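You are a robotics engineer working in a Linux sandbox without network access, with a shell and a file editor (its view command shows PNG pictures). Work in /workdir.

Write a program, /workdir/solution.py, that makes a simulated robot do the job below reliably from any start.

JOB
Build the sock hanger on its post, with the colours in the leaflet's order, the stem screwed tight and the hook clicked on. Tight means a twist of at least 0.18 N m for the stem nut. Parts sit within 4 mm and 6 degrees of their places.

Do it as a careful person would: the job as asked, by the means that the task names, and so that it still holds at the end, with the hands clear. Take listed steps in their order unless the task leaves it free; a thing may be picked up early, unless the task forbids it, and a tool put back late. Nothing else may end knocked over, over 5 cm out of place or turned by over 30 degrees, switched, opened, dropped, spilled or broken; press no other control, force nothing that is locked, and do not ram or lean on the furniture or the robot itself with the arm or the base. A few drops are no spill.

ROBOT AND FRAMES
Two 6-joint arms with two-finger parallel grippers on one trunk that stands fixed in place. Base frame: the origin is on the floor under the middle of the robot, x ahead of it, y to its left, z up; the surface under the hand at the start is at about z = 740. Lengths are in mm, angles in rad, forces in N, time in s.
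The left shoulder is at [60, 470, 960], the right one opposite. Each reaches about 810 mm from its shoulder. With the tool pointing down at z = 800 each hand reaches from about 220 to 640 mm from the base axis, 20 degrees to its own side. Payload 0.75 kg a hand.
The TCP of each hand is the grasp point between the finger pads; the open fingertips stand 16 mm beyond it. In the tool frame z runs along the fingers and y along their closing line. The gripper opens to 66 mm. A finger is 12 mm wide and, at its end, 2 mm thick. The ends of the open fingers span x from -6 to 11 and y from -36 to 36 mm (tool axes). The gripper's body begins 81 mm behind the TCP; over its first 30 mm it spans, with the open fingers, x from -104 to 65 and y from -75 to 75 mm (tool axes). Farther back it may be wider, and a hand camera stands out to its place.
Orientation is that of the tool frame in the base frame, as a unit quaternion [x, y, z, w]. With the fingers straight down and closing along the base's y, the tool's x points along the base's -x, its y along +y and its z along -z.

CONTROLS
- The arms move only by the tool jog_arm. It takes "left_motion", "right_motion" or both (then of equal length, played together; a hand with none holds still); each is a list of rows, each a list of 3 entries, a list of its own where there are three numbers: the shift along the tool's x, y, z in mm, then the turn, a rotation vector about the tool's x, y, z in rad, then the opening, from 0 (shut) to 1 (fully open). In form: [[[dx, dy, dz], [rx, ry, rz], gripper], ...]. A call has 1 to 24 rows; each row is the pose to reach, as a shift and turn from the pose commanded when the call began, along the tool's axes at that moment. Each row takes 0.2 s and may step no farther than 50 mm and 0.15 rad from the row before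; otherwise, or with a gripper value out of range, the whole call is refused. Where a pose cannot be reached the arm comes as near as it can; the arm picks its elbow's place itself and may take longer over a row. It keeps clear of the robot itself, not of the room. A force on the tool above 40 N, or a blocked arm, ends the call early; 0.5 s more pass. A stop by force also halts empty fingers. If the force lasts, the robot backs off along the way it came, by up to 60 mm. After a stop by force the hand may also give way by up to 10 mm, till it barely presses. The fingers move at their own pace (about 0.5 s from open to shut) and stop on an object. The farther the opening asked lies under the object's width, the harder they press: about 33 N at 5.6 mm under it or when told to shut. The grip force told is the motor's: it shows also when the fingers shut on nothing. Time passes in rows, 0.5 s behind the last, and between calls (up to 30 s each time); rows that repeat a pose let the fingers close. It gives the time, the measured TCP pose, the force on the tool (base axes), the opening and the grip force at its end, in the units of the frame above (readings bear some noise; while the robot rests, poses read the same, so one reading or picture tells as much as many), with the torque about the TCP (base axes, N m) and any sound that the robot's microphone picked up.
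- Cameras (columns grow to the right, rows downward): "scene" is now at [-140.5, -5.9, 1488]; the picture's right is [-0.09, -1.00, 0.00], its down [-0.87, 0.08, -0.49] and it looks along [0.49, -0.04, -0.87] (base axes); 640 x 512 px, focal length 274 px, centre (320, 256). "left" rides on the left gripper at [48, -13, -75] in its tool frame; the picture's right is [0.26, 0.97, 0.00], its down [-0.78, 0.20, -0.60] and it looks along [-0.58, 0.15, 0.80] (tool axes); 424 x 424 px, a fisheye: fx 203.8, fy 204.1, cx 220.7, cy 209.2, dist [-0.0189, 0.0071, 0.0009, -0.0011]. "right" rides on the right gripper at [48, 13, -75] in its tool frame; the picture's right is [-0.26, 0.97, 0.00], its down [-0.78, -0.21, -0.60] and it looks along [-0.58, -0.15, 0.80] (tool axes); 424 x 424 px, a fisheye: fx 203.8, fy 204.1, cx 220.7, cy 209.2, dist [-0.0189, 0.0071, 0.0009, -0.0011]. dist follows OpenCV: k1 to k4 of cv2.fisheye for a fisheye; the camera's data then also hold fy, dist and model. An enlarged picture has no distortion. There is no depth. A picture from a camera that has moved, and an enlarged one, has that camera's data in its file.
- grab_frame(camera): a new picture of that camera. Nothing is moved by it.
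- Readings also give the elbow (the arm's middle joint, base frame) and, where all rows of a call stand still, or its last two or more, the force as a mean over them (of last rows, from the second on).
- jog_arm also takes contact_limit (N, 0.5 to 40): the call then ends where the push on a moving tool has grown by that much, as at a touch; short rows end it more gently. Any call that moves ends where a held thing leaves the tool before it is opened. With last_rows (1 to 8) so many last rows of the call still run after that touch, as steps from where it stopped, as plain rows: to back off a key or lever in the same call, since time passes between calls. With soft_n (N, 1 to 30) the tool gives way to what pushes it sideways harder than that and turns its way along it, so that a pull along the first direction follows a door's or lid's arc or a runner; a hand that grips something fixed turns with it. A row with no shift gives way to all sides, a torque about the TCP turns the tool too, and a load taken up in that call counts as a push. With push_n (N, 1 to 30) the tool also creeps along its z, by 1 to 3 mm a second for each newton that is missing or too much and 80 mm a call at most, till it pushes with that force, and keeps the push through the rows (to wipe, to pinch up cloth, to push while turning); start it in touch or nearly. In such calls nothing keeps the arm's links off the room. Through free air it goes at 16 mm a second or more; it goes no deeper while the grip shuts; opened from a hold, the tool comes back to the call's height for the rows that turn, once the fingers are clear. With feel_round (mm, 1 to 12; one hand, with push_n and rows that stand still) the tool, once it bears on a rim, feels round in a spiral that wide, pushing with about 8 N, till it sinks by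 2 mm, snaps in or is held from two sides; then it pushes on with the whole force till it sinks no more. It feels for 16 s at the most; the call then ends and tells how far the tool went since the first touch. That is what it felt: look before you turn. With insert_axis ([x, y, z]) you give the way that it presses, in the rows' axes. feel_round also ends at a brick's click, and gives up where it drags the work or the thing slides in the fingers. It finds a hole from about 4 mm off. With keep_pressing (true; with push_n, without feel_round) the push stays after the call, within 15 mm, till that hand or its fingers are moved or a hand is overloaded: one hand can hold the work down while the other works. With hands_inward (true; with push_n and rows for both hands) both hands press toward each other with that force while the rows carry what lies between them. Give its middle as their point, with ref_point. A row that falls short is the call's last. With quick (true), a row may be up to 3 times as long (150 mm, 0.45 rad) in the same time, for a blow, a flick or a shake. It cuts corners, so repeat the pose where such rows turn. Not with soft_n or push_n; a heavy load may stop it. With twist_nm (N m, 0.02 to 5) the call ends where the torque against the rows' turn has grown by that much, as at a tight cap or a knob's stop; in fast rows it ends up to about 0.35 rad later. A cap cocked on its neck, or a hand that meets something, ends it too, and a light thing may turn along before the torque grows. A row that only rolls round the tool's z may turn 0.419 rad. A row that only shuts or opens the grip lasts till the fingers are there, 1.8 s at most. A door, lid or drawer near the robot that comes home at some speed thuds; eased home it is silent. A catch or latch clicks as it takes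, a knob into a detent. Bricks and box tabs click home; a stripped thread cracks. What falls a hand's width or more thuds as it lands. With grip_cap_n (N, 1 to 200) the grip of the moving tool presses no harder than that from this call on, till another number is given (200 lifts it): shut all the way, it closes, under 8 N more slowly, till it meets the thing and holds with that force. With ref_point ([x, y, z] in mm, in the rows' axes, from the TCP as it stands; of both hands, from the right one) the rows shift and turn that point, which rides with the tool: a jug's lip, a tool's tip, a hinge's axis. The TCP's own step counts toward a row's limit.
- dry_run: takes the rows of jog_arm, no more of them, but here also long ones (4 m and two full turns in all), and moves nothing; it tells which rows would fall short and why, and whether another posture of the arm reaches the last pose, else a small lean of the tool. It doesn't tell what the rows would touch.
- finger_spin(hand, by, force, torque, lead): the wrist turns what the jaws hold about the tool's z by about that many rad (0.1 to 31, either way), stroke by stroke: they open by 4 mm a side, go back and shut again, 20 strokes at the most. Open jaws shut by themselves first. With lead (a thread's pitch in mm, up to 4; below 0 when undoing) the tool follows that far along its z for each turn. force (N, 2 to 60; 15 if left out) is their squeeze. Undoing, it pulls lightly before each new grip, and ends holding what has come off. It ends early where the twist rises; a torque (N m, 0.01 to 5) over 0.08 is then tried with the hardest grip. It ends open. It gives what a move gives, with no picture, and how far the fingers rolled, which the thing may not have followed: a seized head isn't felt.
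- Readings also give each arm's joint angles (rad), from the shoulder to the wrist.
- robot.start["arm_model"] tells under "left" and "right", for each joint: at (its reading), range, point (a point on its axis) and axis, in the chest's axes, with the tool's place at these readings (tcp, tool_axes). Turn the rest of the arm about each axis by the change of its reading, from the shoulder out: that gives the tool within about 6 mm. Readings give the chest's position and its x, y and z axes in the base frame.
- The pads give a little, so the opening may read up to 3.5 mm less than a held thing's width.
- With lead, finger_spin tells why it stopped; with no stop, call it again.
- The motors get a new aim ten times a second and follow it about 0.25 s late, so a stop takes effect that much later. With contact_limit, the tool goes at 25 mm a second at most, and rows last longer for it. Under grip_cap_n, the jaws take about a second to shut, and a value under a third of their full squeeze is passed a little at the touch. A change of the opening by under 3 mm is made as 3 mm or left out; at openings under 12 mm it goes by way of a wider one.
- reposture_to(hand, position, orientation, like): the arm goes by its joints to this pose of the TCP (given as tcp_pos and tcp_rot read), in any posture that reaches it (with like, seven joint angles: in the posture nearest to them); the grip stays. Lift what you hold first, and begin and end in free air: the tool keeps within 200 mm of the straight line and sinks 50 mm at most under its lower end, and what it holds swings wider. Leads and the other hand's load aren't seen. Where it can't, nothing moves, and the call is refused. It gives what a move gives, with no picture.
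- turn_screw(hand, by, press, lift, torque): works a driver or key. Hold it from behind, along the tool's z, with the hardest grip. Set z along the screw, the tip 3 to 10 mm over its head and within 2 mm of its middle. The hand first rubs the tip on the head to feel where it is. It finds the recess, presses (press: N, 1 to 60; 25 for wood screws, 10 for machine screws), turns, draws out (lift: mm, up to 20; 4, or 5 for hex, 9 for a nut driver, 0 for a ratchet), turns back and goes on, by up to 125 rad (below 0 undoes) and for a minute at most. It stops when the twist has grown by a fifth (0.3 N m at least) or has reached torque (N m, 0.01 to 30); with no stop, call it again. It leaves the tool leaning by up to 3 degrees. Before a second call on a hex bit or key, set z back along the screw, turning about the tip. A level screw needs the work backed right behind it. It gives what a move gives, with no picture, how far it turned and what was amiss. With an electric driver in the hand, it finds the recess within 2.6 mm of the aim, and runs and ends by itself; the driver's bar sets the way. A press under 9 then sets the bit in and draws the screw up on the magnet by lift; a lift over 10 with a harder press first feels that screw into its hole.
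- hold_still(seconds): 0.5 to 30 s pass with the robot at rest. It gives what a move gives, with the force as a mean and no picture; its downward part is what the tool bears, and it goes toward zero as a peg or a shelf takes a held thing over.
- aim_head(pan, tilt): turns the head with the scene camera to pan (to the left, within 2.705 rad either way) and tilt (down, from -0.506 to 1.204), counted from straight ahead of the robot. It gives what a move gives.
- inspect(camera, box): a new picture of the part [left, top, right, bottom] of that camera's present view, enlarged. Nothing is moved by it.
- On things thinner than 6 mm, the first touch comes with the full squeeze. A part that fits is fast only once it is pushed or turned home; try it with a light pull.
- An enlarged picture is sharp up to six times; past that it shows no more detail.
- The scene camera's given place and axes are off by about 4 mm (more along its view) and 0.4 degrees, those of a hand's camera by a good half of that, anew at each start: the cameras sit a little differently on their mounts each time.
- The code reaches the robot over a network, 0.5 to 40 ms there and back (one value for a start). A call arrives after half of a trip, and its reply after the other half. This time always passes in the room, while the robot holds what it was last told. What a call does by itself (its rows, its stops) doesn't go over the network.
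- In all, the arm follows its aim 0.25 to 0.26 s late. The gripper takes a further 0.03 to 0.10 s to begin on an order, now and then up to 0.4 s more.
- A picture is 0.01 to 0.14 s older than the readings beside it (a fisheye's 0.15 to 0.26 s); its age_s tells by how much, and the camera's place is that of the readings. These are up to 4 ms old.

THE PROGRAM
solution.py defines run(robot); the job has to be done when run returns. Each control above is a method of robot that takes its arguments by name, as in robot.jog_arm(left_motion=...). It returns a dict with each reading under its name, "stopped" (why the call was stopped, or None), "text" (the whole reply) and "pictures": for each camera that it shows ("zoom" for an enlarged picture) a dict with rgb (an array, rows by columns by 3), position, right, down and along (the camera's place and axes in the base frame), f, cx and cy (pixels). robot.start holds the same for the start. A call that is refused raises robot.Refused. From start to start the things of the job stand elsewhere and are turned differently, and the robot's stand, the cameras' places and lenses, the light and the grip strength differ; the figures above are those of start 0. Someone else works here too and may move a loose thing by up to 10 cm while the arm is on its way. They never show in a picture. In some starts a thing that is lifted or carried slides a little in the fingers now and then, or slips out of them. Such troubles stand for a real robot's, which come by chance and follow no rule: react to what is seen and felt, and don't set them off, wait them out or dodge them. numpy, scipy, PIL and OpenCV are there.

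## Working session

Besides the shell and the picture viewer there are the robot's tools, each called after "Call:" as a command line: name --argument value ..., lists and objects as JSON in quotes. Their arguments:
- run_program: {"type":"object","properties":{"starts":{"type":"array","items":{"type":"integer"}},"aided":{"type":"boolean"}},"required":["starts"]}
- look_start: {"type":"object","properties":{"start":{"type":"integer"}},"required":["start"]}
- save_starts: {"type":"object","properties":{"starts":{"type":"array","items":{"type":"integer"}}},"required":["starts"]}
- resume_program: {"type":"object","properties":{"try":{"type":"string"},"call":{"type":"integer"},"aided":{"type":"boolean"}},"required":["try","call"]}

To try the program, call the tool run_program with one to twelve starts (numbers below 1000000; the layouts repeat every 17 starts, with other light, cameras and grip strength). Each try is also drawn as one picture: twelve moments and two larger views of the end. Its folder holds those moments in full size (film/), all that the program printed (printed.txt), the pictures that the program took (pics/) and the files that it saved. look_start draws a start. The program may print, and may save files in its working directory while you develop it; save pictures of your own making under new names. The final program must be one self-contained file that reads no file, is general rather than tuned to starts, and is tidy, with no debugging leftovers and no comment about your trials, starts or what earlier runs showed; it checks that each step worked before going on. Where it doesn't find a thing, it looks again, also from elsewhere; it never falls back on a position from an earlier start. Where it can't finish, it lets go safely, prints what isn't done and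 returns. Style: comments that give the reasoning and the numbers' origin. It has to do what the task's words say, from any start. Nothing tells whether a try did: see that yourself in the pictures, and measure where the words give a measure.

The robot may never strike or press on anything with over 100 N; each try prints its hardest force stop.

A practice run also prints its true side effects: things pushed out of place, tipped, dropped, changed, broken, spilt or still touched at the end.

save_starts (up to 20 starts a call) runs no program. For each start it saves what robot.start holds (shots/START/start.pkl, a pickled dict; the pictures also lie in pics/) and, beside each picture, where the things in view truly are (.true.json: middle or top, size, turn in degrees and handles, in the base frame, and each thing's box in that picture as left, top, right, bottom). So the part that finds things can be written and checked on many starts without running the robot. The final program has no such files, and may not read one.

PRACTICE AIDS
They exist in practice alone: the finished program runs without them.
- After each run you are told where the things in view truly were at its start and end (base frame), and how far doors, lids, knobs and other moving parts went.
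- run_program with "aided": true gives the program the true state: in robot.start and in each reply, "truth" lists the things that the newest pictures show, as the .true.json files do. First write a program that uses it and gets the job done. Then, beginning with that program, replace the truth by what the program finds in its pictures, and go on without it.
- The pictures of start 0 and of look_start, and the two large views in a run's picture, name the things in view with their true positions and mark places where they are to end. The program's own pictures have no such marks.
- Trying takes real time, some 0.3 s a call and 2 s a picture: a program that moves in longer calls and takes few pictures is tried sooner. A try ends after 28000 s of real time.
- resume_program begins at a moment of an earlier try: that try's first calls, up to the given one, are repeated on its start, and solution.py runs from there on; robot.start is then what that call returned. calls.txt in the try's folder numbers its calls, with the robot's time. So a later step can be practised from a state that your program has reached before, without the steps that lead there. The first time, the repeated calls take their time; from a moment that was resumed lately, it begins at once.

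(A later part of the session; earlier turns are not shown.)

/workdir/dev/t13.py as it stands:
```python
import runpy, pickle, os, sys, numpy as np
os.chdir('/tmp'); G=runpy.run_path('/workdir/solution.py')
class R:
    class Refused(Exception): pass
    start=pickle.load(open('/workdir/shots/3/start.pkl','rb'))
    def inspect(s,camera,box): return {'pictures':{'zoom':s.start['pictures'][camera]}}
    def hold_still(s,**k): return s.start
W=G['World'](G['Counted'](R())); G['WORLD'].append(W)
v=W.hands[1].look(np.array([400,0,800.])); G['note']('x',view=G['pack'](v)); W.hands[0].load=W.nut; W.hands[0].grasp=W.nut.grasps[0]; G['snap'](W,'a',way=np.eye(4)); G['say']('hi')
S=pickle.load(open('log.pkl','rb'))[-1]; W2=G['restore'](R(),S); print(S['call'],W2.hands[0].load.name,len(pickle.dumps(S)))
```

```bash
cd /workdir && cat dev/base.py dev/fake.py | head -80; sed -n 1,/^class\ Trace/p src/b_vision.py
```

```text
import glob, pickle, json, sys, time
for _f in sorted(glob.glob('/workdir/src/[a-y]_*.py')): exec(compile(open(_f).read(),_f,'exec'))
np.set_printoptions(precision=2, suppress=True, linewidth=200)
def draw(view, items, hiders=(), sc=1):
    im=view.rgb.astype(np.uint8)[:,:,::-1].copy()
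    if sc!=1: im=cv2.resize(im,None,fx=sc,fy=sc,interpolation=cv2.INTER_CUBIC)
    for shape,T in items:
        t=Trace(shape,T,view,hiders)
        for (u,v),k in zip((t.uv+0.5)*sc-0.5,t.kind):
            cv2.circle(im,(int(u*16),int(v*16)),12,[(255,0,0),(0,0,255),(0,255,0)][k],-1,cv2.LINE_AA,4)
    return im
def sheet(ims,cols,out='/workdir/pics/m.png',sc=1):
    ims=[cv2.resize(i,None,fx=sc,fy=sc,interpolation=cv2.INTER_AREA) for i in ims] if sc!=1 else ims
    H=max(i.shape[0] for i in ims);W=max(i.shape[1] for i in ims); rows=(len(ims)+cols-1)//cols
    g=np.zeros((rows*H,cols*W,3),np.uint8)
    for k,i in enumerate(ims): g[k//cols*H:k//cols*H+i.shape[0],k%cols*W:k%cols*W+i.shape[1]]=i
    cv2.imwrite(out,g)
def label(im,t):
    cv2.putText(im,t,(3,16),0,0.55,(0,0,0),3); cv2.putText(im,t,(3,16),0,0.55,(0,255,255),1); return im
def reading(r,h): return pose(Rotation.from_quat(r[h+'_tcp_rot']).as_matrix(), r[h+'_tcp_pos'])
def fmt(d): return '%s mm %s deg'%(np.round(d[:3],2),np.round(d[3:]/DEG,2))
def measure(make, x0, data, iters=4, sigma=1.5, hiders=None):
    """data: list of [views, T]; shape parameters x and poses are fitted together"""
    x=np.array(x0,float)
    for it in range(iters):
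        S=make(x); A=np.eye(len(x))*1e-2; b=np.zeros(len(x))
        for n,d in enumerate(data):
            hd=hiders[n] if hiders else ()
            f=refine(S,d[1],d[0],d[1],d[2] if len(d)>2 else spread(10,10),hd,sigmas=(4,2,sigma)); d[1]=f.T
            Js=[];Gs=[];es=[];ws=[]
            for v in d[0]:
                t=Trace(S,f.T,v,hd)
                if len(t.P)<5: continue
                t.search(10); off,sure,J=t.residuals(f.T,sigma*(2 if it<iters-2 else 1))
                G=np.zeros((len(off),len(x)))
                for k in range(len(x)):
                    y=x.copy(); y[k]+=0.01
                    P2=make(y).edges(apply(inv(f.T),v.camera[:3,3]))[0] if False else CACHE(make,y).edges(apply(inv(f.T),v.camera[:3,3]))[0]
                    from scipy.spatial import cKDTree
                    dd,ii=cKDTree(P2).query(t.P); dP=(P2[ii]-t.P)/0.01; dP[dd>0.05]=0
                    G[:,k]=((dP@f.T[:3,:3].T)*J[:,:3]).sum(1)
                Js.append(J);Gs.append(G);es.append(off);ws.append(sure)
            J=np.vstack(Js);G=np.vstack(Gs);e=np.concatenate(es);w=np.concatenate(ws)[:,None]
            Hp=np.linalg.inv(J.T@(J*w)+np.linalg.inv(d[2] if len(d)>2 else spread(10,10)))
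            A+=G.T@(G*w)-G.T@(J*w)@Hp@J.T@(G*w); b+=G.T@(w[:,0]*e)-G.T@(J*w)@Hp@J.T@(w[:,0]*e)
        x+=np.linalg.solve(A,b)
    print('x',x,'sd',np.sqrt(np.diag(np.linalg.inv(A))))
    return x
_c={}
def CACHE(make,y):
    k=(id(make),tuple(y))
    if k not in _c: _c[k]=make(y)
    return _c[k]
def unpack(d):
    v=View.__new__(View); v.__dict__.update(d); v.rgb=d['rgb'].astype(np.float32); v.smooth=cv2.GaussianBlur(v.rgb,(0,0),0.9); v._likeness={}; v.hiders=[(gripper_shape(round(w)),T) for w,T in d.get('own',[])]; return v
def load(run):
    import os
    d=sorted(glob.glob('/workdir/runs/%s*'%run))[0]
    return pickle.load(open(d+'/log.pkl','rb'))
def scatter(series,W=420,H=330,title=''):
    im=np.full((H,W,3),255,np.uint8); A=np.vstack([np.c_[x,y] for x,y,c in series if len(x)]); lo,hi=A.min(0),A.max(0); lo,hi=lo-(hi-lo)*.05-1e-6,hi+(hi-lo)*.05+1e-6
    P=lambda x,y:(int((x-lo[0])/(hi[0]-lo[0])*W),int(H-(y-lo[1])/(hi[1]-lo[1])*H))
    for k in(0,1):
        st=10**np.floor(np.log10((hi[k]-lo[k])/3)); st*=5 if (hi[k]-lo[k])/st>20 else 2 if (hi[k]-lo[k])/st>10 else 1
        for t in np.arange(np.ceil(lo[k]/st),hi[k]/st)*st:
            a,b=(P(t,lo[1]),P(t,hi[1])) if k==0 else (P(lo[0],t),P(hi[0],t))
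            cv2.line(im,a,b,(120,)*3 if abs(t)<1e-9 else (220,)*3); cv2.putText(im,'%g'%t,(a[0]+1,a[1]-2),0,.38,(0,0,0))
    for x,y,c in series:
        for a,b in zip(x,y): cv2.circle(im,P(a,b),3,c,-1)
    cv2.putText(im,title,(40,14),0,.5,(0,0,0)); cv2.rectangle(im,(0,0),(W-1,H-1),(0,0,0)); return im

def note(*a,**k): pass
def pack(v): return None
def say(*a): pass
exec(open('/workdir/dev/base.py').read())
class FakeRobot:
    class Refused(Exception): pass
    def __init__(s,n): s.start=pickle.load(open('/workdir/shots/%d/start.pkl'%n,'rb'))
def layout(n):
    W=World(FakeRobot(n)); W.things=W.things[:1]; things=[]


# ---------------------------------------------------------------------------
# Shapes: convex solids (for hiding and clearance) with the edges that a camera sees
# ---------------------------------------------------------------------------

CREASE, OUTLINE, HOLE = 0, 1, 2


class Shape:
    def __init__(self, colour, spacing=1.5, halo=1.0):
        self.colour, self.spacing = colour, spacing
        self.halo = halo                      # margin by which it hides what lies behind it
        self.solids = []                      # planes (normal, offset): inside is n.x <= offset
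        self.sharp = np.zeros((0, 9))         # point, tangent, way into a hole (zero if none)
        self.round = np.zeros((0, 7))         # axis point, axis, radius: outline depends on the view
        self.eased = np.zeros((0, 13))        # rounded edge: as round, with the two faces' normals
        self.corners = np.zeros((0, 3))
        self.hulls = []
        self.painted = None                   # how many of the solids have the colour, if not all
        # A glossy face seen at a glance (under this sine) mirrors the room: the colour ends where it begins.
        self.glance = self.top_glance = 0.2

    def _along(self, a, b):
        n = max(2, int(norm(b - a) / self.spacing))
        return a + np.outer(np.linspace(0, 1, n + 2)[1:-1], b - a), np.tile(unit(b - a), (n, 1))

    def line(self, a, b, into=(0, 0, 0)):
        P, T = self._along(np.asarray(a, float), np.asarray(b, float))
        self.sharp = np.vstack([self.sharp, np.c_[P, T, np.tile(into, (len(P), 1))]])
        return self

    def ring(self, r, z, frame=np.eye(4), hole=False):
        a = np.linspace(0, 2 * np.pi, max(12, int(2 * np.pi * r / self.spacing)), endpoint=False)
        out = np.c_[np.cos(a), np.sin(a), 0 * a]
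        R = frame[:3, :3].T
        rows = np.c_[apply(frame, r * out + z * EZ), np.cross(EZ, out) @ R, -out @ R * hole]
        self.sharp = np.vstack([self.sharp, rows])
        return self

    def solid(self, points):
        hull = ConvexHull(np.asarray(points, float))
        self.hulls.append(hull)
        self.solids.append(np.unique(hull.equations.round(5), axis=0) * [1, 1, 1, -1])
        self.corners = np.vstack([self.corners, hull.points])
        return self

    def prism(self, outline, z0, z1, frame=np.eye(4), edges="bts"):
        """A convex prism; edges names those to be seen: bottom, top, sides."""
        low, high = (apply(frame, np.c_[outline, np.full(len(outline), z)]) for z in (z0, z1))
        for i in range(len(low)):
            for key, a, b in (("b", low[i - 1], low[i]), ("t", high[i - 1], high[i]),
                              ("s", low[i], high[i])):
                if key in edges:
                    self.line(a, b)
        return self.solid(np.vstack([low, high]))

    def box(self, x, y, z, frame=np.eye(4), edges="bts"):
        outline = [(x[0], y[0]), (x[1], y[0]), (x[1], y[1]), (x[0], y[1])]
        return self.prism(outline, z[0], z[1], frame, edges)

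    def rounded_box(self, x, y, z, r, open_end=None):
        """A box with edges rounded by r; the face (axis, 0 or 1) named open_end has no edges."""
        ends = np.array([x, y, z], float) + [r, -r]
        points = []
        for index in itertools.product((0, 1), repeat=3):
            corner, normals = ends[(0, 1, 2), index], np.diag(2.0 * np.array(index) - 1)
            points += list(corner + r * normals)
            for k in range(3):
                faces = [(j, index[j]) for j in range(3) if j != k]
                if index[k] == 0 and open_end not in faces:
                    P, T = self._along(corner, corner + np.eye(3)[k] * (ends[k, 1] - ends[k, 0]))
                    rest = np.r_[r, normals[faces[0][0]], normals[faces[1][0]]]
                    self.eased = np.vstack([self.eased, np.c_[P, T, np.tile(rest, (len(P), 1))]])
        return self.solid(points)

    def rod(self, a, b, r):
        P, T = self._along(np.asarray(a, float), np.asarray(b, float))
        self.round = np.vstack([self.round, np.c_[P, T, np.full(len(P), r)]])
        return self

    def cylinder(self, r, z0, z1, frame=np.eye(4), edges="bts"):
        self.prism(polygon(20, r), z0, z1, frame, "")
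        for key, z in (("b", z0), ("t", z1)):
            if key in edges:
                self.ring(r, z, frame)
        if "s" in edges:
            self.rod(apply(frame, z0 * EZ), apply(frame, z1 * EZ), r)
        return self

    def skin(self):
        """Points on the surface, 3 mm apart near the origin and sparser farther out."""
        cloud = [self.corners]
        for hull in self.hulls:
            for a, b, c in hull.points[hull.simplices]:
                n = min(24, int(max(norm(b - a), norm(c - a), norm(c - b)) / 3) + 1)
                i, j = np.triu_indices(n + 1)
                cloud.append(a + np.outer(j / n, b - a) + np.outer(i / n, c - b))
        cloud = np.vstack(cloud)
        cell = 3 * 2 ** np.floor(np.log2(1 + np.linalg.norm(cloud, axis=1, keepdims=True) / 25))
        first = np.unique(np.c_[np.floor(cloud / cell), cell], axis=0, return_index=True)[1]
        return np.vstack([cloud[first], self.corners[::max(1, len(self.corners) // 100)]])

    def distance(self, P, most):
        """How far the points (a column each) lie outside the shape at least; most for those far from it."""
        far = np.full(P.shape[1], most, np.float32)
        for hull, planes in zip(self.hulls, self.solids):
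            low, high = np.float32([hull.min_bound, hull.max_bound])[..., None]
            boxed = np.sqrt((np.maximum(np.maximum(low - P, P - high), 0) ** 2).sum(0))
            near = np.nonzero(boxed < far)[0]
            outside = (np.float32(planes[:, :3]) @ P[:, near] - np.float32(planes[:, 3:])).max(0)
            far[near] = np.minimum(far[near], np.where(boxed[near] > 0, np.maximum(outside, boxed[near]), outside))
        return far

    def blocks(self, eye, P, grow=0.0, beyond=False):
        """Which sight lines from eye to the points meet the shape; or, going on beyond them, its colour."""
        hit = np.zeros(len(P), bool)
        for planes in self.solids[:self.painted if beyond else None]:
            room = planes[:, 3] + grow - planes[:, :3] @ eye
            rate = (P - eye) @ planes[:, :3].T
            t = room / np.where(np.abs(rate) < 1e-9, 1e-9, rate)
            enter = np.where(rate <= -1e-9, t, 0).max(1)
            leave = np.where(rate > -1e-9, t, np.inf).min(1)
            # A camera is not hidden by its own housing.
            hit |= (enter < (leave if beyond else np.minimum(leave, 1))) & (room.min() < 0)
        return hit

    def edges(self, eye):
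        """Edge points seen from eye: place, way across the edge (outward), and kind."""
        C, A, r = self.round[:, :3], self.round[:, 3:6], self.round[:, 6:]
        to_eye = eye - C - A * ((eye - C) * A).sum(1, keepdims=True)
        k = np.minimum(r / np.maximum(np.linalg.norm(to_eye, axis=1, keepdims=True), 1e-6), 0.9)
        near, side = C + r * k * unit(to_eye), r * np.sqrt(1 - k * k) * np.cross(A, unit(to_eye))
        faces = self.eased[:, 7:].reshape(-1, 2, 3)
        facing = (faces * unit(eye - self.eased[:, None, :3])).sum(2, keepdims=True)
        coloured = facing > np.where(faces[..., 2:] > 0, self.top_glance, self.glance)
        E, faces, facing, coloured = (rows[coloured.any((1, 2))] for rows in (self.eased, faces, facing, coloured))
        share = np.where(facing.prod(1, keepdims=True) < 0, np.abs(facing[:, ::-1]), 1)
        P = np.vstack([self.sharp[:, :3], near + side, near - side,
                       E[:, :3] + E[:, 6:7] * unit((faces * share).sum(1))])
        tangent = np.vstack([self.sharp[:, 3:6], A, A, E[:, 3:6]])
        into, mirror = np.zeros((2, len(P), 3))
        into[:len(self.sharp)] = self.sharp[:, 6:]
        mirror[len(P) - len(E):] = (faces * ((facing > 0) & ~coloured)).sum(1)
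        across = np.cross(tangent, unit(P - eye))
        seen = ~self.blocks(eye, P, -0.15) & (np.linalg.norm(across, axis=1) > 0.1)
        P, across, into, mirror = P[seen], unit(across[seen]), into[seen], mirror[seen]
        ahead, behind = (self.blocks(eye, P + s * across, beyond=True) for s in (0.7, -0.7))
        kind = np.where(into.any(1), HOLE, np.where((ahead != behind) | mirror.any(1), OUTLINE, CREASE))
        turn = np.where((into - mirror).any(1), (across * (into - mirror)).sum(1) > 0, ahead)
        return P, np.where(turn[:, None], -across, across), kind


def polygon(n, r, start=0.0):
    a = start + np.arange(n) * 2 * np.pi / n
    return r * np.c_[np.cos(a), np.sin(a)]


# ---------------------------------------------------------------------------
# Pictures
# ---------------------------------------------------------------------------

# Chroma (ln R/G, ln B/G) is left alone by shading, while sheen and overexposure pale it. So
# each colour is a line from pale to deep, sampled from pictures in many lights.
CHROMA = {"blue": [(-0.03, 0.17), (-0.52, 0.42), (-1.0, 0.65)],
          "teal": [(-0.28, -0.06), (-1.6, 0.0)],
          "green": [(-0.15, -0.3), (-0.55, -0.58), (-0.9, -0.9)],
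          "yellow": [(0.02, -0.52), (0.1, -0.85), (0.24, -1.2), (0.2, -2.0)],
          "pink": [(0.22, 0.06), (0.5, 0.22), (0.85, 0.15)],
          "white": [(-0.02, 0.02), (0.09, -0.14)],
          "wood": [(0.06, -0.28), (0.25, -0.38), (0.48, -0.66)],
          "brick": [(0.36, -0.24), (0.7, -0.35)]}
CHROMA_STEP, CHROMA_ZERO = 0.02, 100


def chroma_tables():
    """For each colour, its share of every chroma: the nearer its line, the larger."""
    grid = (np.stack(np.meshgrid(*[np.arange(160)] * 2), -1) - CHROMA_ZERO) * CHROMA_STEP
    pull = {}
    for name, line in CHROMA.items():
        line, far = np.array(line), []
        for a, b in zip(line, line[1:]):
            t = np.clip((grid - a) @ (b - a) / ((b - a) @ (b - a)), 0, 1)
            far.append(((grid - a - t[..., None] * (b - a)) ** 2).sum(2))
        pull[name] = 1 / (np.min(far, 0) + 0.04 ** 2) ** 2
    return {name: (p / sum(pull.values())).astype(np.float32) for name, p in pull.items()}


CHROMA_TABLES = chroma_tables()


class View:
    """A distortion-free picture; camera is its pose (right, down, along) in the frame in use."""

    def __init__(self, picture):
        self.rgb = np.asarray(picture["rgb"], np.float32)
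        self.f = float(picture["f"])
        self.centre = np.array([picture["cx"], picture["cy"]], float) - 0.5
        axes = np.array([picture[k] for k in ("right", "down", "along")], float).T
        self.camera = pose(Rotation.from_matrix(axes).as_matrix(), picture["position"])
        self.size = np.array(self.rgb.shape[1::-1])
        self.smooth = cv2.GaussianBlur(self.rgb, (0, 0), 0.9)
        self.hiders = []                      # the gripper that carries the camera
        self._likeness = {}

    def project(self, P):
        Q = apply(inv(self.camera), P)
        return self.f * Q[..., :2] / np.maximum(Q[..., 2:], 1e-3) + self.centre

    def on_level(self, uv, z):
        """Where the pixels' sight lines meet the level z."""
        flat = (np.asarray(uv, float) - self.centre) / self.f
        way = np.concatenate([flat, np.ones_like(flat[..., :1])], -1) @ self.camera[:3, :3].T
        return self.camera[:3, 3] + way * (z - self.camera[2, 3]) / way[..., 2:]

    def inside(self, uv, margin=3):
        return ((uv >= margin) & (uv < self.size - 1 - margin)).all(-1)

    def covered(self, things):
        """Per pixel, 1 where one of these (shape, pose) shows."""
        mask = np.zeros(self.rgb.shape[:2], np.float32)
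        for shape, T in things + self.hiders:
            for hull in shape.hulls:
                P = apply(T, hull.points)
                if apply(inv(self.camera), P)[:, 2].min() > 10:
                    cv2.fillConvexPoly(mask, cv2.convexHull(self.project(P).round().astype(np.int32)), 1)
        return mask

    def likeness(self, colour):
        """Per pixel, 0 to 1: how much it looks like that colour."""
        if colour not in self._likeness:
            L = np.log(self.smooth + 6)
            dark = 1 / (1 + (self.smooth.max(2) / 75) ** 8)
            table = CHROMA_TABLES[{"red wood": "wood", "black": "white"}.get(colour, colour)]
            like = sample(table, (L[..., ::2] - L[..., 1:2]) / CHROMA_STEP + CHROMA_ZERO)
            if colour in ("white", "black"):              # neither has a chroma
                like = like * (1 - dark) if colour == "white" else dark
            if colour == "red wood" and like.max() > 0.5:  # its ln R/B is 0.23 above the table's
                red = L[..., 0] - L[..., 2]
                like *= np.clip((red - np.median(red[like > 0.5]) - 0.06) / 0.12, 0, 1)
            self._likeness[colour] = like.astype(np.float32)
        return self._likeness[colour]


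def sample(image, uv):
    uv = uv.astype(np.float32)
    return cv2.remap(image, uv[..., 0], uv[..., 1], cv2.INTER_LINEAR, borderMode=cv2.BORDER_REPLICATE)


# ---------------------------------------------------------------------------
# Fitting a shape's edges to pictures
# ---------------------------------------------------------------------------

class Trace:
```

```bash
cd /workdir; ls; ls src dev | head -120; wc -l src/*.py; ls runs 2>/dev/null | tail -5
```

```text
dev
pics
runs
shots
solution.py
src
start0
view_all.py
dev:
a1.py
a10.py
a11.py
a12.py
a13.py
a14.py
a2.py
a3.py
a4.py
a5.py
a6.py
a7.py
a8.py
a9.py
base.py
build.py
calib.py
e1.py
e10.py
e11.py
e12.py
e13.py
e14.py
e15.py
e16.py
e17.py
e18.py
e19.py
e2.py
e20.py
e3.py
e4.py
e5.py
e6.py
e7.py
e8.py
e9.py
ed.py
fake.py
fing.py
fing2.py
inject.py
k1.py
kin.py
lib0.py
mont.py
off.py
resume.py
s1.py
see.py
show.py
showm.py
shows.py
spy.py
st1.py
st2.py
st3.py
t1.py
t10.py
t11.py
t12.py
t13.py
t14.py
t15.py
t16.py
t17.py
t18.py
t19.py
t2.py
t20.py
t21.py
t3.py
t4.py
t5.py
t6.py
t7.py
t8.py
t9.py
worlds.pkl

src:
a_geometry.py
b_vision.py
c_arm.py
d_parts.py
e_world.py
f_survey.py
g_grasps.py
h_handling.py
i_mounting.py
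j_job.py
   106 src/a_geometry.py
   457 src/b_vision.py
   333 src/c_arm.py
   146 src/d_parts.py
   180 src/e_world.py
   184 src/f_survey.py
   233 src/g_grasps.py
   515 src/h_handling.py
   287 src/i_mounting.py
   122 src/j_job.py
  2563 total
037_start349
038_start340
038_start341
038_start343
038_start346
```

```bash
cd /workdir; cp -r src /tmp/src_038; python3 dev/build.py && python3 dev/t13.py 2>&1 | tail -5; cat dev/build.py
```

```text
1 stem nut 6895
# build.py [extra files]: the development build; build.py final: the program as handed in
import glob, sys
final = sys.argv[1:] == ['final']
files = sorted(glob.glob('/workdir/src/[a-y]_*.py')) + ([] if final else sys.argv[1:] or ['/workdir/dev/spy.py'])
text = ''.join(open(f).read() for f in files)
if final:
    text = ''.join(line for line in text.splitlines(True) if not line.rstrip().endswith('# DEV'))
open('/workdir/solution.py', 'w').write(text)
compile(text, 'solution.py', 'exec')
```

```bash
cd /workdir; cat src/j_job.py src/i_mounting.py
```

```text
# ---------------------------------------------------------------------------
# The job, and getting over mishaps
# ---------------------------------------------------------------------------

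MISHAPS = (Trouble, ValueError, IndexError, cv2.error)    # a picture without the thing can upset a fit


def regroup(world, keep=True):
    """After a mishap: get both hands clear of the work, and keep or set down what they still hold."""
    world.link.call("hold_still", seconds=1)
    for hand in world.hands:
        if hand.load and hand.shut_on(hand.grasp.width) and not hand.load.mounted:
            hand.follow(hand.line(raised(hand, hand.at, 25), 8))
        else:
            let_go(hand)
    for hand in world.hands:
        if hand.load is None:
            world.park(hand)
    for hand in world.hands:
        if hand.load and not keep:
            set_aside(world, hand)
            world.park(hand)


def persist(world, step, *arguments):
    """Do a step, and after a mishap take it up again from the state that things are then in.

    After every second mishap the part is set down, to be looked at and taken afresh.
    """
    for mishaps in range(6):
        try:
            for hand in world.hands:
                hand.leave()
            if mishaps:
                regroup(world, keep=mishaps % 2 == 1)
            return step(world, *arguments)
        except MISHAPS as trouble:
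            say('TROUBLE', trouble, '' if isinstance(trouble, Trouble) else traceback.format_exc()); snap(world, 'trouble')  # DEV
            if mishaps == 5:
                raise
            print(f"Trying again, since {trouble}.")


def mount(world, thing, seat, finish):
    """Bring a part into its seat, unless it is there already, and finish it off."""
    hand = world.hands[0]
    fallen = sighting(world, thing, head_views(world)) if thing.mounted else None
    if fallen is not None:
        thing.T, thing.mounted = fallen, False
    if not thing.mounted:
        hand = fetch(world, thing, seat)
        world.link.heard = ""
        insert(world, hand, seat)
    finish(world, hand, thing, seat)
    snap(world, thing.name + ' done')  # DEV


def pair_off(world, colour, angle):
    """Both arms of a colour, each with the socket that it is the easier to bring to.

    The one nearer the hub goes first, since it may stand in the other's way.
    """
    arms = [arm for arm in world.arms if arm.shape is ARMS[colour]]
    for arm in arms:
        if arm.T is None:
            find(world, arm)
    arms.sort(key=lambda arm: norm(apply(arm.T, BAR_END / 2 * EX) - world.hub.T[:3, 3]))
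    seats = [arm_seat(world, angle + turn, world.standing(*arms)) for turn in (0, np.pi)]

    def cost(order):
        plans = [plan_for(world, arm, seat) for arm, seat in zip(arms, order)]
        return sum(plan.cost if plan else 100 for plan in plans)

    return zip(arms, min((seats, seats[::-1]), key=cost))


def top_parts(world):
    """Disc, nut and hook in the leaflet's order, each with its seat and what finishes it off."""
    hub, disc, nut, level = world.hub, world.disc, world.nut, BOSS_TOP + DISC_TOP
    return [(disc, peg_seat(world, BOSS_TOP, STUD_TOP, 0, [hub, *world.arms]), press_home),
            (nut, peg_seat(world, level, STUD_TOP, THREAD, [disc, hub]), screw_tight),
            (world.hook, peg_seat(world, level + NUT_COLLAR, level + NUT_TOP, 2, [nut, disc]), click_on)]


def build(world, done):
    colours = persist(world, survey)
    snap(world, 'surveyed', colours=colours)  # DEV
    for thing, seat, _ in top_parts(world):
        persist(world, clear_away, thing, seat)
    for arm, goal in rack_moves(world, colours):
        persist(world, drag_rack, arm, goal)
    for colour, angle in colours:
        for arm, seat in persist(world, pair_off, colour, angle):
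            persist(world, mount, arm, seat, press_home)
            done.append(arm)
    for thing, seat, finish in top_parts(world):
        persist(world, mount, thing, seat, finish)
        done.append(thing)


def withdraw(world):
    """Set down whatever is still held, and take both hands away."""
    if any(hand.load for hand in world.hands):
        regroup(world, keep=False)
    for hand in world.hands:
        world.park(hand)


def run(robot):
    robot = Counted(robot)  # DEV
    world, done = World(robot), []
    WORLD.append(world)  # DEV
    for step, arguments in ((build, [done]), (functools.partial(persist, step=withdraw), [])):
        try:
            step(world, *arguments)
        except MISHAPS as trouble:
            print(f"Giving up, since {trouble}.")
    missing = [thing.name for thing in world.parts if thing not in done]
    print("Not done: " + ", ".join(missing) if missing else "The sock hanger is built.")
    say('END', missing); save()  # DEV


# ---------------------------------------------------------------------------
# Mounting the parts
# ---------------------------------------------------------------------------

def height(seat, T):
    return float((inv(seat.T) @ T)[2, 3])


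def present(world, hand, seat, attempt=0):
    """Hold the load over its seat, with the other hand watching. Returns the way in, another at each attempt."""
    thing, mate = hand.load, world.other(hand)
    costs = seat.costs(hand, [hand.grasp], world.standing(), 1.0)[:, 0]
    ways = seat.ways[np.argsort(costs)[:max(1, (costs < costs.min() + 0.9).sum())]]
    way = ways[attempt % len(ways)]
    say('way', np.argsort(costs)[attempt % len(ways)], np.sort(costs)[:len(ways)])  # DEV
    tools = way @ inv(thing.held)
    if norm((mate.at - seat.T)[:3, 3]) < 170:
        world.park(mate)
    world.go(hand, tools[0])
    watch(world, hand, thing, way[[0, -1]], np.array([tools[0], tools[-1], tools[-1] @ shift(z=-APPROACH)]))
    return way


def take_aim(world, hand, seat, part):
    """Measure and correct until the load hangs at this pose, just clear of its seat."""
    thing = hand.load
    for turn in range(4):
        if not measure(world, hand, thing, seat, two_sides=turn > 0):
            raise Trouble(f"the cameras do not find the {thing.name} over its seat")
        slip = gap(hand.grasp.T, inv(thing.held))
        if norm(slip[:3]) > 8 or norm(slip[3:]) > 8 * DEG:    # the way in was chosen for another grasp
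            hand.grasp = Grasp(inv(thing.held), hand.grasp.width, 0, hand.grasp.mounts)
            raise Trouble(f"the {thing.name} has slid in the fingers")
        target = part @ inv(thing.held)
        off = norm(gap(hand.at @ thing.held, part)[:3])
        if off > 3:
            hand.follow(hand.line(target, 6))
        hand.settle(target, 0.6)
        if turn and off < 3:
            break


def drive(hand, path, pushes=0.0):
    """Go along a path of joint angles in touch with the work."""
    stopped = hand.play(hand.leading(path)[0] + pushes)
    if stopped:
        raise Trouble(f"the {hand.name} arm was stopped: {stopped}")


def press(hand, start, *tools):
    """Go slowly through these poses. The arm is soft: 3 mm too far presses with 2 N."""
    drive(hand, np.vstack([hand.line(T, 2, before) for before, T in zip((start,) + tools, tools)]))


def nestle(hand, seat, start):
    """Dip the lowest corner of a peg arm's tenon into the socket, draw it into the socket's corner,
    set the tenon upright there and lower it half way.

    The joints' friction would swallow moves this small, so each starts from where the last has
    really ended, and carries a push. Over 3 N would tip the bar in the pinch, or the corner would
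    climb the wall.
    """
    held, axes = hand.load.held, seat.T[:3, :3]
    corner = TENON_CORNERS[apply(start, TENON_CORNERS)[:, 2].argmin()]
    out = np.sign(corner) * [1, 1, 0]
    pushes = [np.zeros(3)]

    def spot():
        return apply(hand.at @ held, corner)

    def stage(push, *targets):
        path = np.vstack([hand.line(T, 1.5, before) for before, T in zip((hand.at,) + targets, targets)])
        path = np.vstack([path, path[-1] + (path[-1] - np.vstack([hand.joints, path])[-2]) / 2])
        ramp = np.linspace(pushes[-1], axes @ push, min(3, len(path) - 1) + 1)[1:]
        pushes.append(ramp[-1])
        drive(hand, path, [hand.pushing(q, ramp[min(k, len(ramp) - 1)], spot()) for k, q in enumerate(path)])
        say('  corner', fmt(np.r_[SOCKET_HALF - out[:2] * apply(inv(seat.T), spot())[:2], apply(inv(seat.T), spot())[2], 0, 0, 0]))  # DEV

    def depth():
        return seat.T[2, 3] - spot()[2]

    down, across = -2.5 * EZ, out * [1.5, 2.7, 0]
    stage(down, shift(z=-5.5) @ start @ inv(held))
    to_go = (out * (SOCKET_HALF + 1.5) - apply(inv(seat.T), spot())) * [1, 1, 0] - EZ
    stage(down + across, shift(*axes @ to_go) @ hand.at)
    stage(down + across, nudged(hand.at, np.r_[-1.5 * EZ, gap(hand.at @ held, seat.T)[3:]], spot()))
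    stage(down + 0.4 * across, shift(z=np.clip(depth() - TENON / 2, -7, -1)) @ hand.at)
    if depth() < 7:                                       # cocked, or on the very edge: rocking frees it
        tip = apply(hand.at @ held, -TENON * EZ)
        stage(down, *[nudged(hand.at, np.r_[-0.5 * k * EZ, polar(3 * DEG * (k < 9), k * 60 * DEG)], tip) for k in range(1, 10)])


def insert(world, hand, seat):
    """Lead the load into its seat, as far as it goes with a light push."""
    thing = hand.load

    def caught():
        """Well below the rim; had it slid down outside, it would be over 12 mm off to one side."""
        seen = measure(world, hand, thing, seat)
        x, y, z = (inv(seat.T) @ hand.at @ thing.held)[:3, 3]
        return seen and z < seat.mouth - 5 and np.hypot(x, y) < 7

    for attempt in range(5):
        way = present(world, hand, seat, attempt)
        take_aim(world, hand, seat, way[1])
        if thing in world.arms:
            nestle(hand, seat, way[1])
        else:
            press(hand, *way[1:-1] @ inv(thing.held))
        say('  deep', fmt(gap(np.eye(4), inv(seat.T) @ hand.at @ thing.held)))  # DEV
        if caught():
            break
        if thing not in world.arms:                       # a round hole can be found by feel
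            hand.relax()
            hand.send([hand.commanded()] * 2, push_n=6, feel_round=3, insert_axis=(-hand.commanded()[2, :3]).tolist())
            say('  felt', hand.link.reply['text'][-300:])  # DEV
            if caught():
                break
        # Straight up and with no side load, since a jammed part would lift the hub out of its cup.
        hand.relax()
        hand.follow(hand.line(shift(z=10) @ hand.at, 2))
        hand.follow(hand.line(way[0] @ inv(thing.held), 6))
    else:
        raise Trouble(f"the {thing.name} does not go into its place")
    cramped = thing in world.arms and height(seat, way[-1]) > 1   # the fingers have no room lower down
    press(hand, hand.at, shift(z=0 if cramped else -4) @ way[-1] @ inv(thing.held))
    thing.mounted = True
    thing.T = shift(z=max(0.0, height(seat, hand.at @ thing.held)) - height(seat, way[-1])) @ way[-1]


def come_over(world, thing, seat, grasps):
    """Bring the best suited hand 12 mm above one of these grasps of a mounted part, and measure there.

    Returns the hand and the grasp.
    """
    costs = [pick_costs(hand, thing.T, grasps, world.standing(thing)) for hand in world.hands]
    h, k = np.unravel_index(np.argmin(costs), np.shape(costs))
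    if np.isinf(costs[h][k]):
        raise Trouble(f"no hand can get at the {thing.name} in its place")
    hand, grasp = world.hands[h], grasps[k]
    above = shift(z=12) @ thing.T @ grasp.T
    world.park(world.other(hand))
    hand.opening = grasp.width and grasp.width + PICK_GAP
    world.go(hand, above @ shift(z=-30))
    hand.follow(hand.line(above, 10))
    watch(world, hand, thing, thing.T[None], np.array([above, thing.T @ grasp.T, above @ shift(z=-APPROACH)]))
    measure(world, hand, thing, seat)
    hand.settle(shift(z=12) @ thing.T @ grasp.T, 1.0)
    return hand, grasp


def seen_home(world, hand, thing, seat, tolerance):
    seen = measure(world, hand, thing, seat)
    say('  seated', thing.name, seen, fmt(gap(np.eye(4), inv(seat.T) @ thing.T)))  # DEV
    return seen and height(seat, thing.T) < tolerance


def press_home(world, hand, thing, seat):
    """A bar or disc that stands proud would hold the nut up: press it down with shut fingertips."""
    if hand.load is thing:
        let_go(hand)
    pokes, tolerance = (DISC_POKES, 2.0) if thing is world.disc else (ARM_POKES, 1.2)
    for overshoot in (6, 10, 16):
        if seen_home(world, hand, thing, seat, tolerance):
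            return
        hand = come_over(world, thing, seat, pokes)[0]
        above = hand.at
        press(hand, above, shift(z=-12 - height(seat, thing.T) - overshoot) @ above)
        hand.follow(hand.line(above, 10))
        hand.back_off(25)
    if not seen_home(world, hand, thing, seat, tolerance):
        raise Trouble(f"the {thing.name} is not all the way down")


PITCH, THREAD = 1.25, 8.0     # an M8 thread; the nut takes it up over the last 8 mm
TIGHT = 0.18 + 0.05           # the twist asked for (N m), and what a reading of it may be off
STROKE_STEP = 8 * DEG         # just under the most that one row may turn


def plan_stroke(world, nut):
    """The hand and the tool's poses for the longest clockwise stroke round the nut.

    No hand reaches the nut from straight above, so the tool leans and swings round it.
    """
    turns, best = np.arange(2 * np.pi, -2 * np.pi, -STROKE_STEP), (None, [])
    for hand, grasp in itertools.product(world.hands, SCREW_GRASPS):
        tools = nut.T @ rot_z(turns) @ grasp.T
        q = hand.joints_for(tools)
        able = (hand.room(tools) > 0.08) & (hand.room(tools @ shift(z=-40)) > -0.05) & (q[:, 4] > 0.4)
        able[1:] &= np.abs(np.diff(q, axis=0)).max(1) < 0.45
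        able[able] = hand_clearance(hand, tools[able], grasp.width + 18, world.standing(nut)) > 6
        for ok, run in itertools.groupby(range(len(turns)), able.item):
            run = list(run)
            if ok and len(run) > len(best[1]):
                best = hand, tools[run]
    if len(best[1]) < 5:
        raise Trouble("no hand can turn the stem nut")
    return best


def stroke(hand, nut, tools, steps, force):
    """Swing through the tool's poses in so many steps, and give the torque about the vertical after each.

    The hand keeps the height that it has and bears down, so that the thread takes and the hub,
    which sits loosely in its cup, is not lifted.
    """
    level = shift(z=(hand.at - tools[0])[2, 3])
    for part in np.array_split(hand.joints_for(level @ tools[1:]), steps):
        drive(hand, part, [hand.pushing(q, -force * EZ, nut.T[:3, 3]) for q in part])
        yield hand.told("wrist_torque")[2]


def screw_tight(world, hand, nut, seat):
    """Screw the nut down stroke by stroke, the last of them in small steps, until it is tight."""
    if hand.load is nut:
        let_go(hand)
    left = height(seat, nut.T) if measure(world, hand, nut, seat) else 0.0
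    nut.T = seat.T @ shift(z=THREAD / 2)
    hand, tools = plan_stroke(world, nut)
    steps, wide = len(tools) - 1, 2 * NUT_RADIUS + 18
    lead = PITCH * steps * STROKE_STEP / (2 * np.pi)
    world.park(world.other(hand))
    hand.opening = wide
    world.go(hand, tools[0] @ shift(z=-40))
    hand.follow(hand.line(tools[0], 10))
    say('stroke', hand.name, len(tools), 'lean %.0f' % (angle_between(tools[0][:3, 2], -EZ) / DEG), 'left %.1f' % left)  # DEV
    # The torque that is read has the joints' friction in it, alike in every stroke. An empty stroke tells it.
    frictions = list(stroke(hand, nut, tools, steps, 0))
    say('  frictions', np.array(frictions))  # DEV
    for _ in range(int((THREAD + 3) / lead)):
        drive(hand, hand.joints_for(tools[-2::-1]))
        hand.settle(tools[0], 2.0, 3)
        hand.grip(0)
        if not hand.shut_on(2 * NUT_RADIUS):
            raise Trouble("the fingers missed the stem nut")
        left, twists = left - lead, [0.0]
        z0 = (hand.at - tools[0])[:3, 3]  # DEV
        idle = frictions if left < 1 else frictions[-1:]
        for torque, friction in zip(stroke(hand, nut, tools, len(idle), 6), idle):
            twists.append(torque - friction)
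            if min(twists[-2:]) > TIGHT:                  # two readings, since one alone may be a stray
                break
        say('  twists %.1f' % left, np.array(twists[1:]), hand.width, z0, (hand.at - tools[-1])[:3, 3], hand.told('force'))  # DEV
        hand.relax()
        hand.grip(wide)
        if min(twists[-2:]) > TIGHT:
            break
    else:
        raise Trouble("the stem nut does not come tight")
    nut.T = seat.T
    hand.back_off(30)
    watch(world, hand, nut, nut.T[None], hand.at[None])
    if not seen_home(world, hand, nut, seat, 2.0):
        raise Trouble("the stem nut is not down on the disc")
    nut.T = seat.T
    print(f"The stem nut is down, and tightened with {twists[-1]:.2f} N m.")


def push_until_click(hand, seat, give):
    """Push down ever harder, until the click or until the fingers have slid by give mm; then let go."""
    q, z = hand.joints, hand.at[2, 3]
    for force in range(6, 31, 3):                         # a push fit takes 5 to about 25 N
        stopped = hand.bear(q, -force * EZ, seat.T[:3, 3])
        say('  push', force, hand.at[:3, 3] - hand.pose_at(q)[:3, 3], hand.told('force'), hand.width)  # DEV
        if stopped or hand.link.reply.get("heard") or hand.at[2, 3] < z - give:
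            break
    hand.relax()
    let_go(hand)


def click_on(world, hand, hook, seat):
    """A pinch on the cap slides at about 20 N. If that is too little, the fingers stand on the cap."""
    def clicked():
        return seen_home(world, hand, hook, seat, 3.0) and "snap" in world.link.heard

    if hand.load is hook:
        push_until_click(hand, seat, 3.5)
    if not clicked():
        hand, grasp = come_over(world, hook, seat, SHOULDER_GRASPS)
        hand.follow(hand.line(shift(z=2) @ hook.T @ grasp.T, 5))
        hand.grip(0)
        press(hand, hand.at, shift(z=-5) @ hand.at)
        push_until_click(hand, seat, 8)
        if not clicked():
            raise Trouble("the hook has not clicked on")
```

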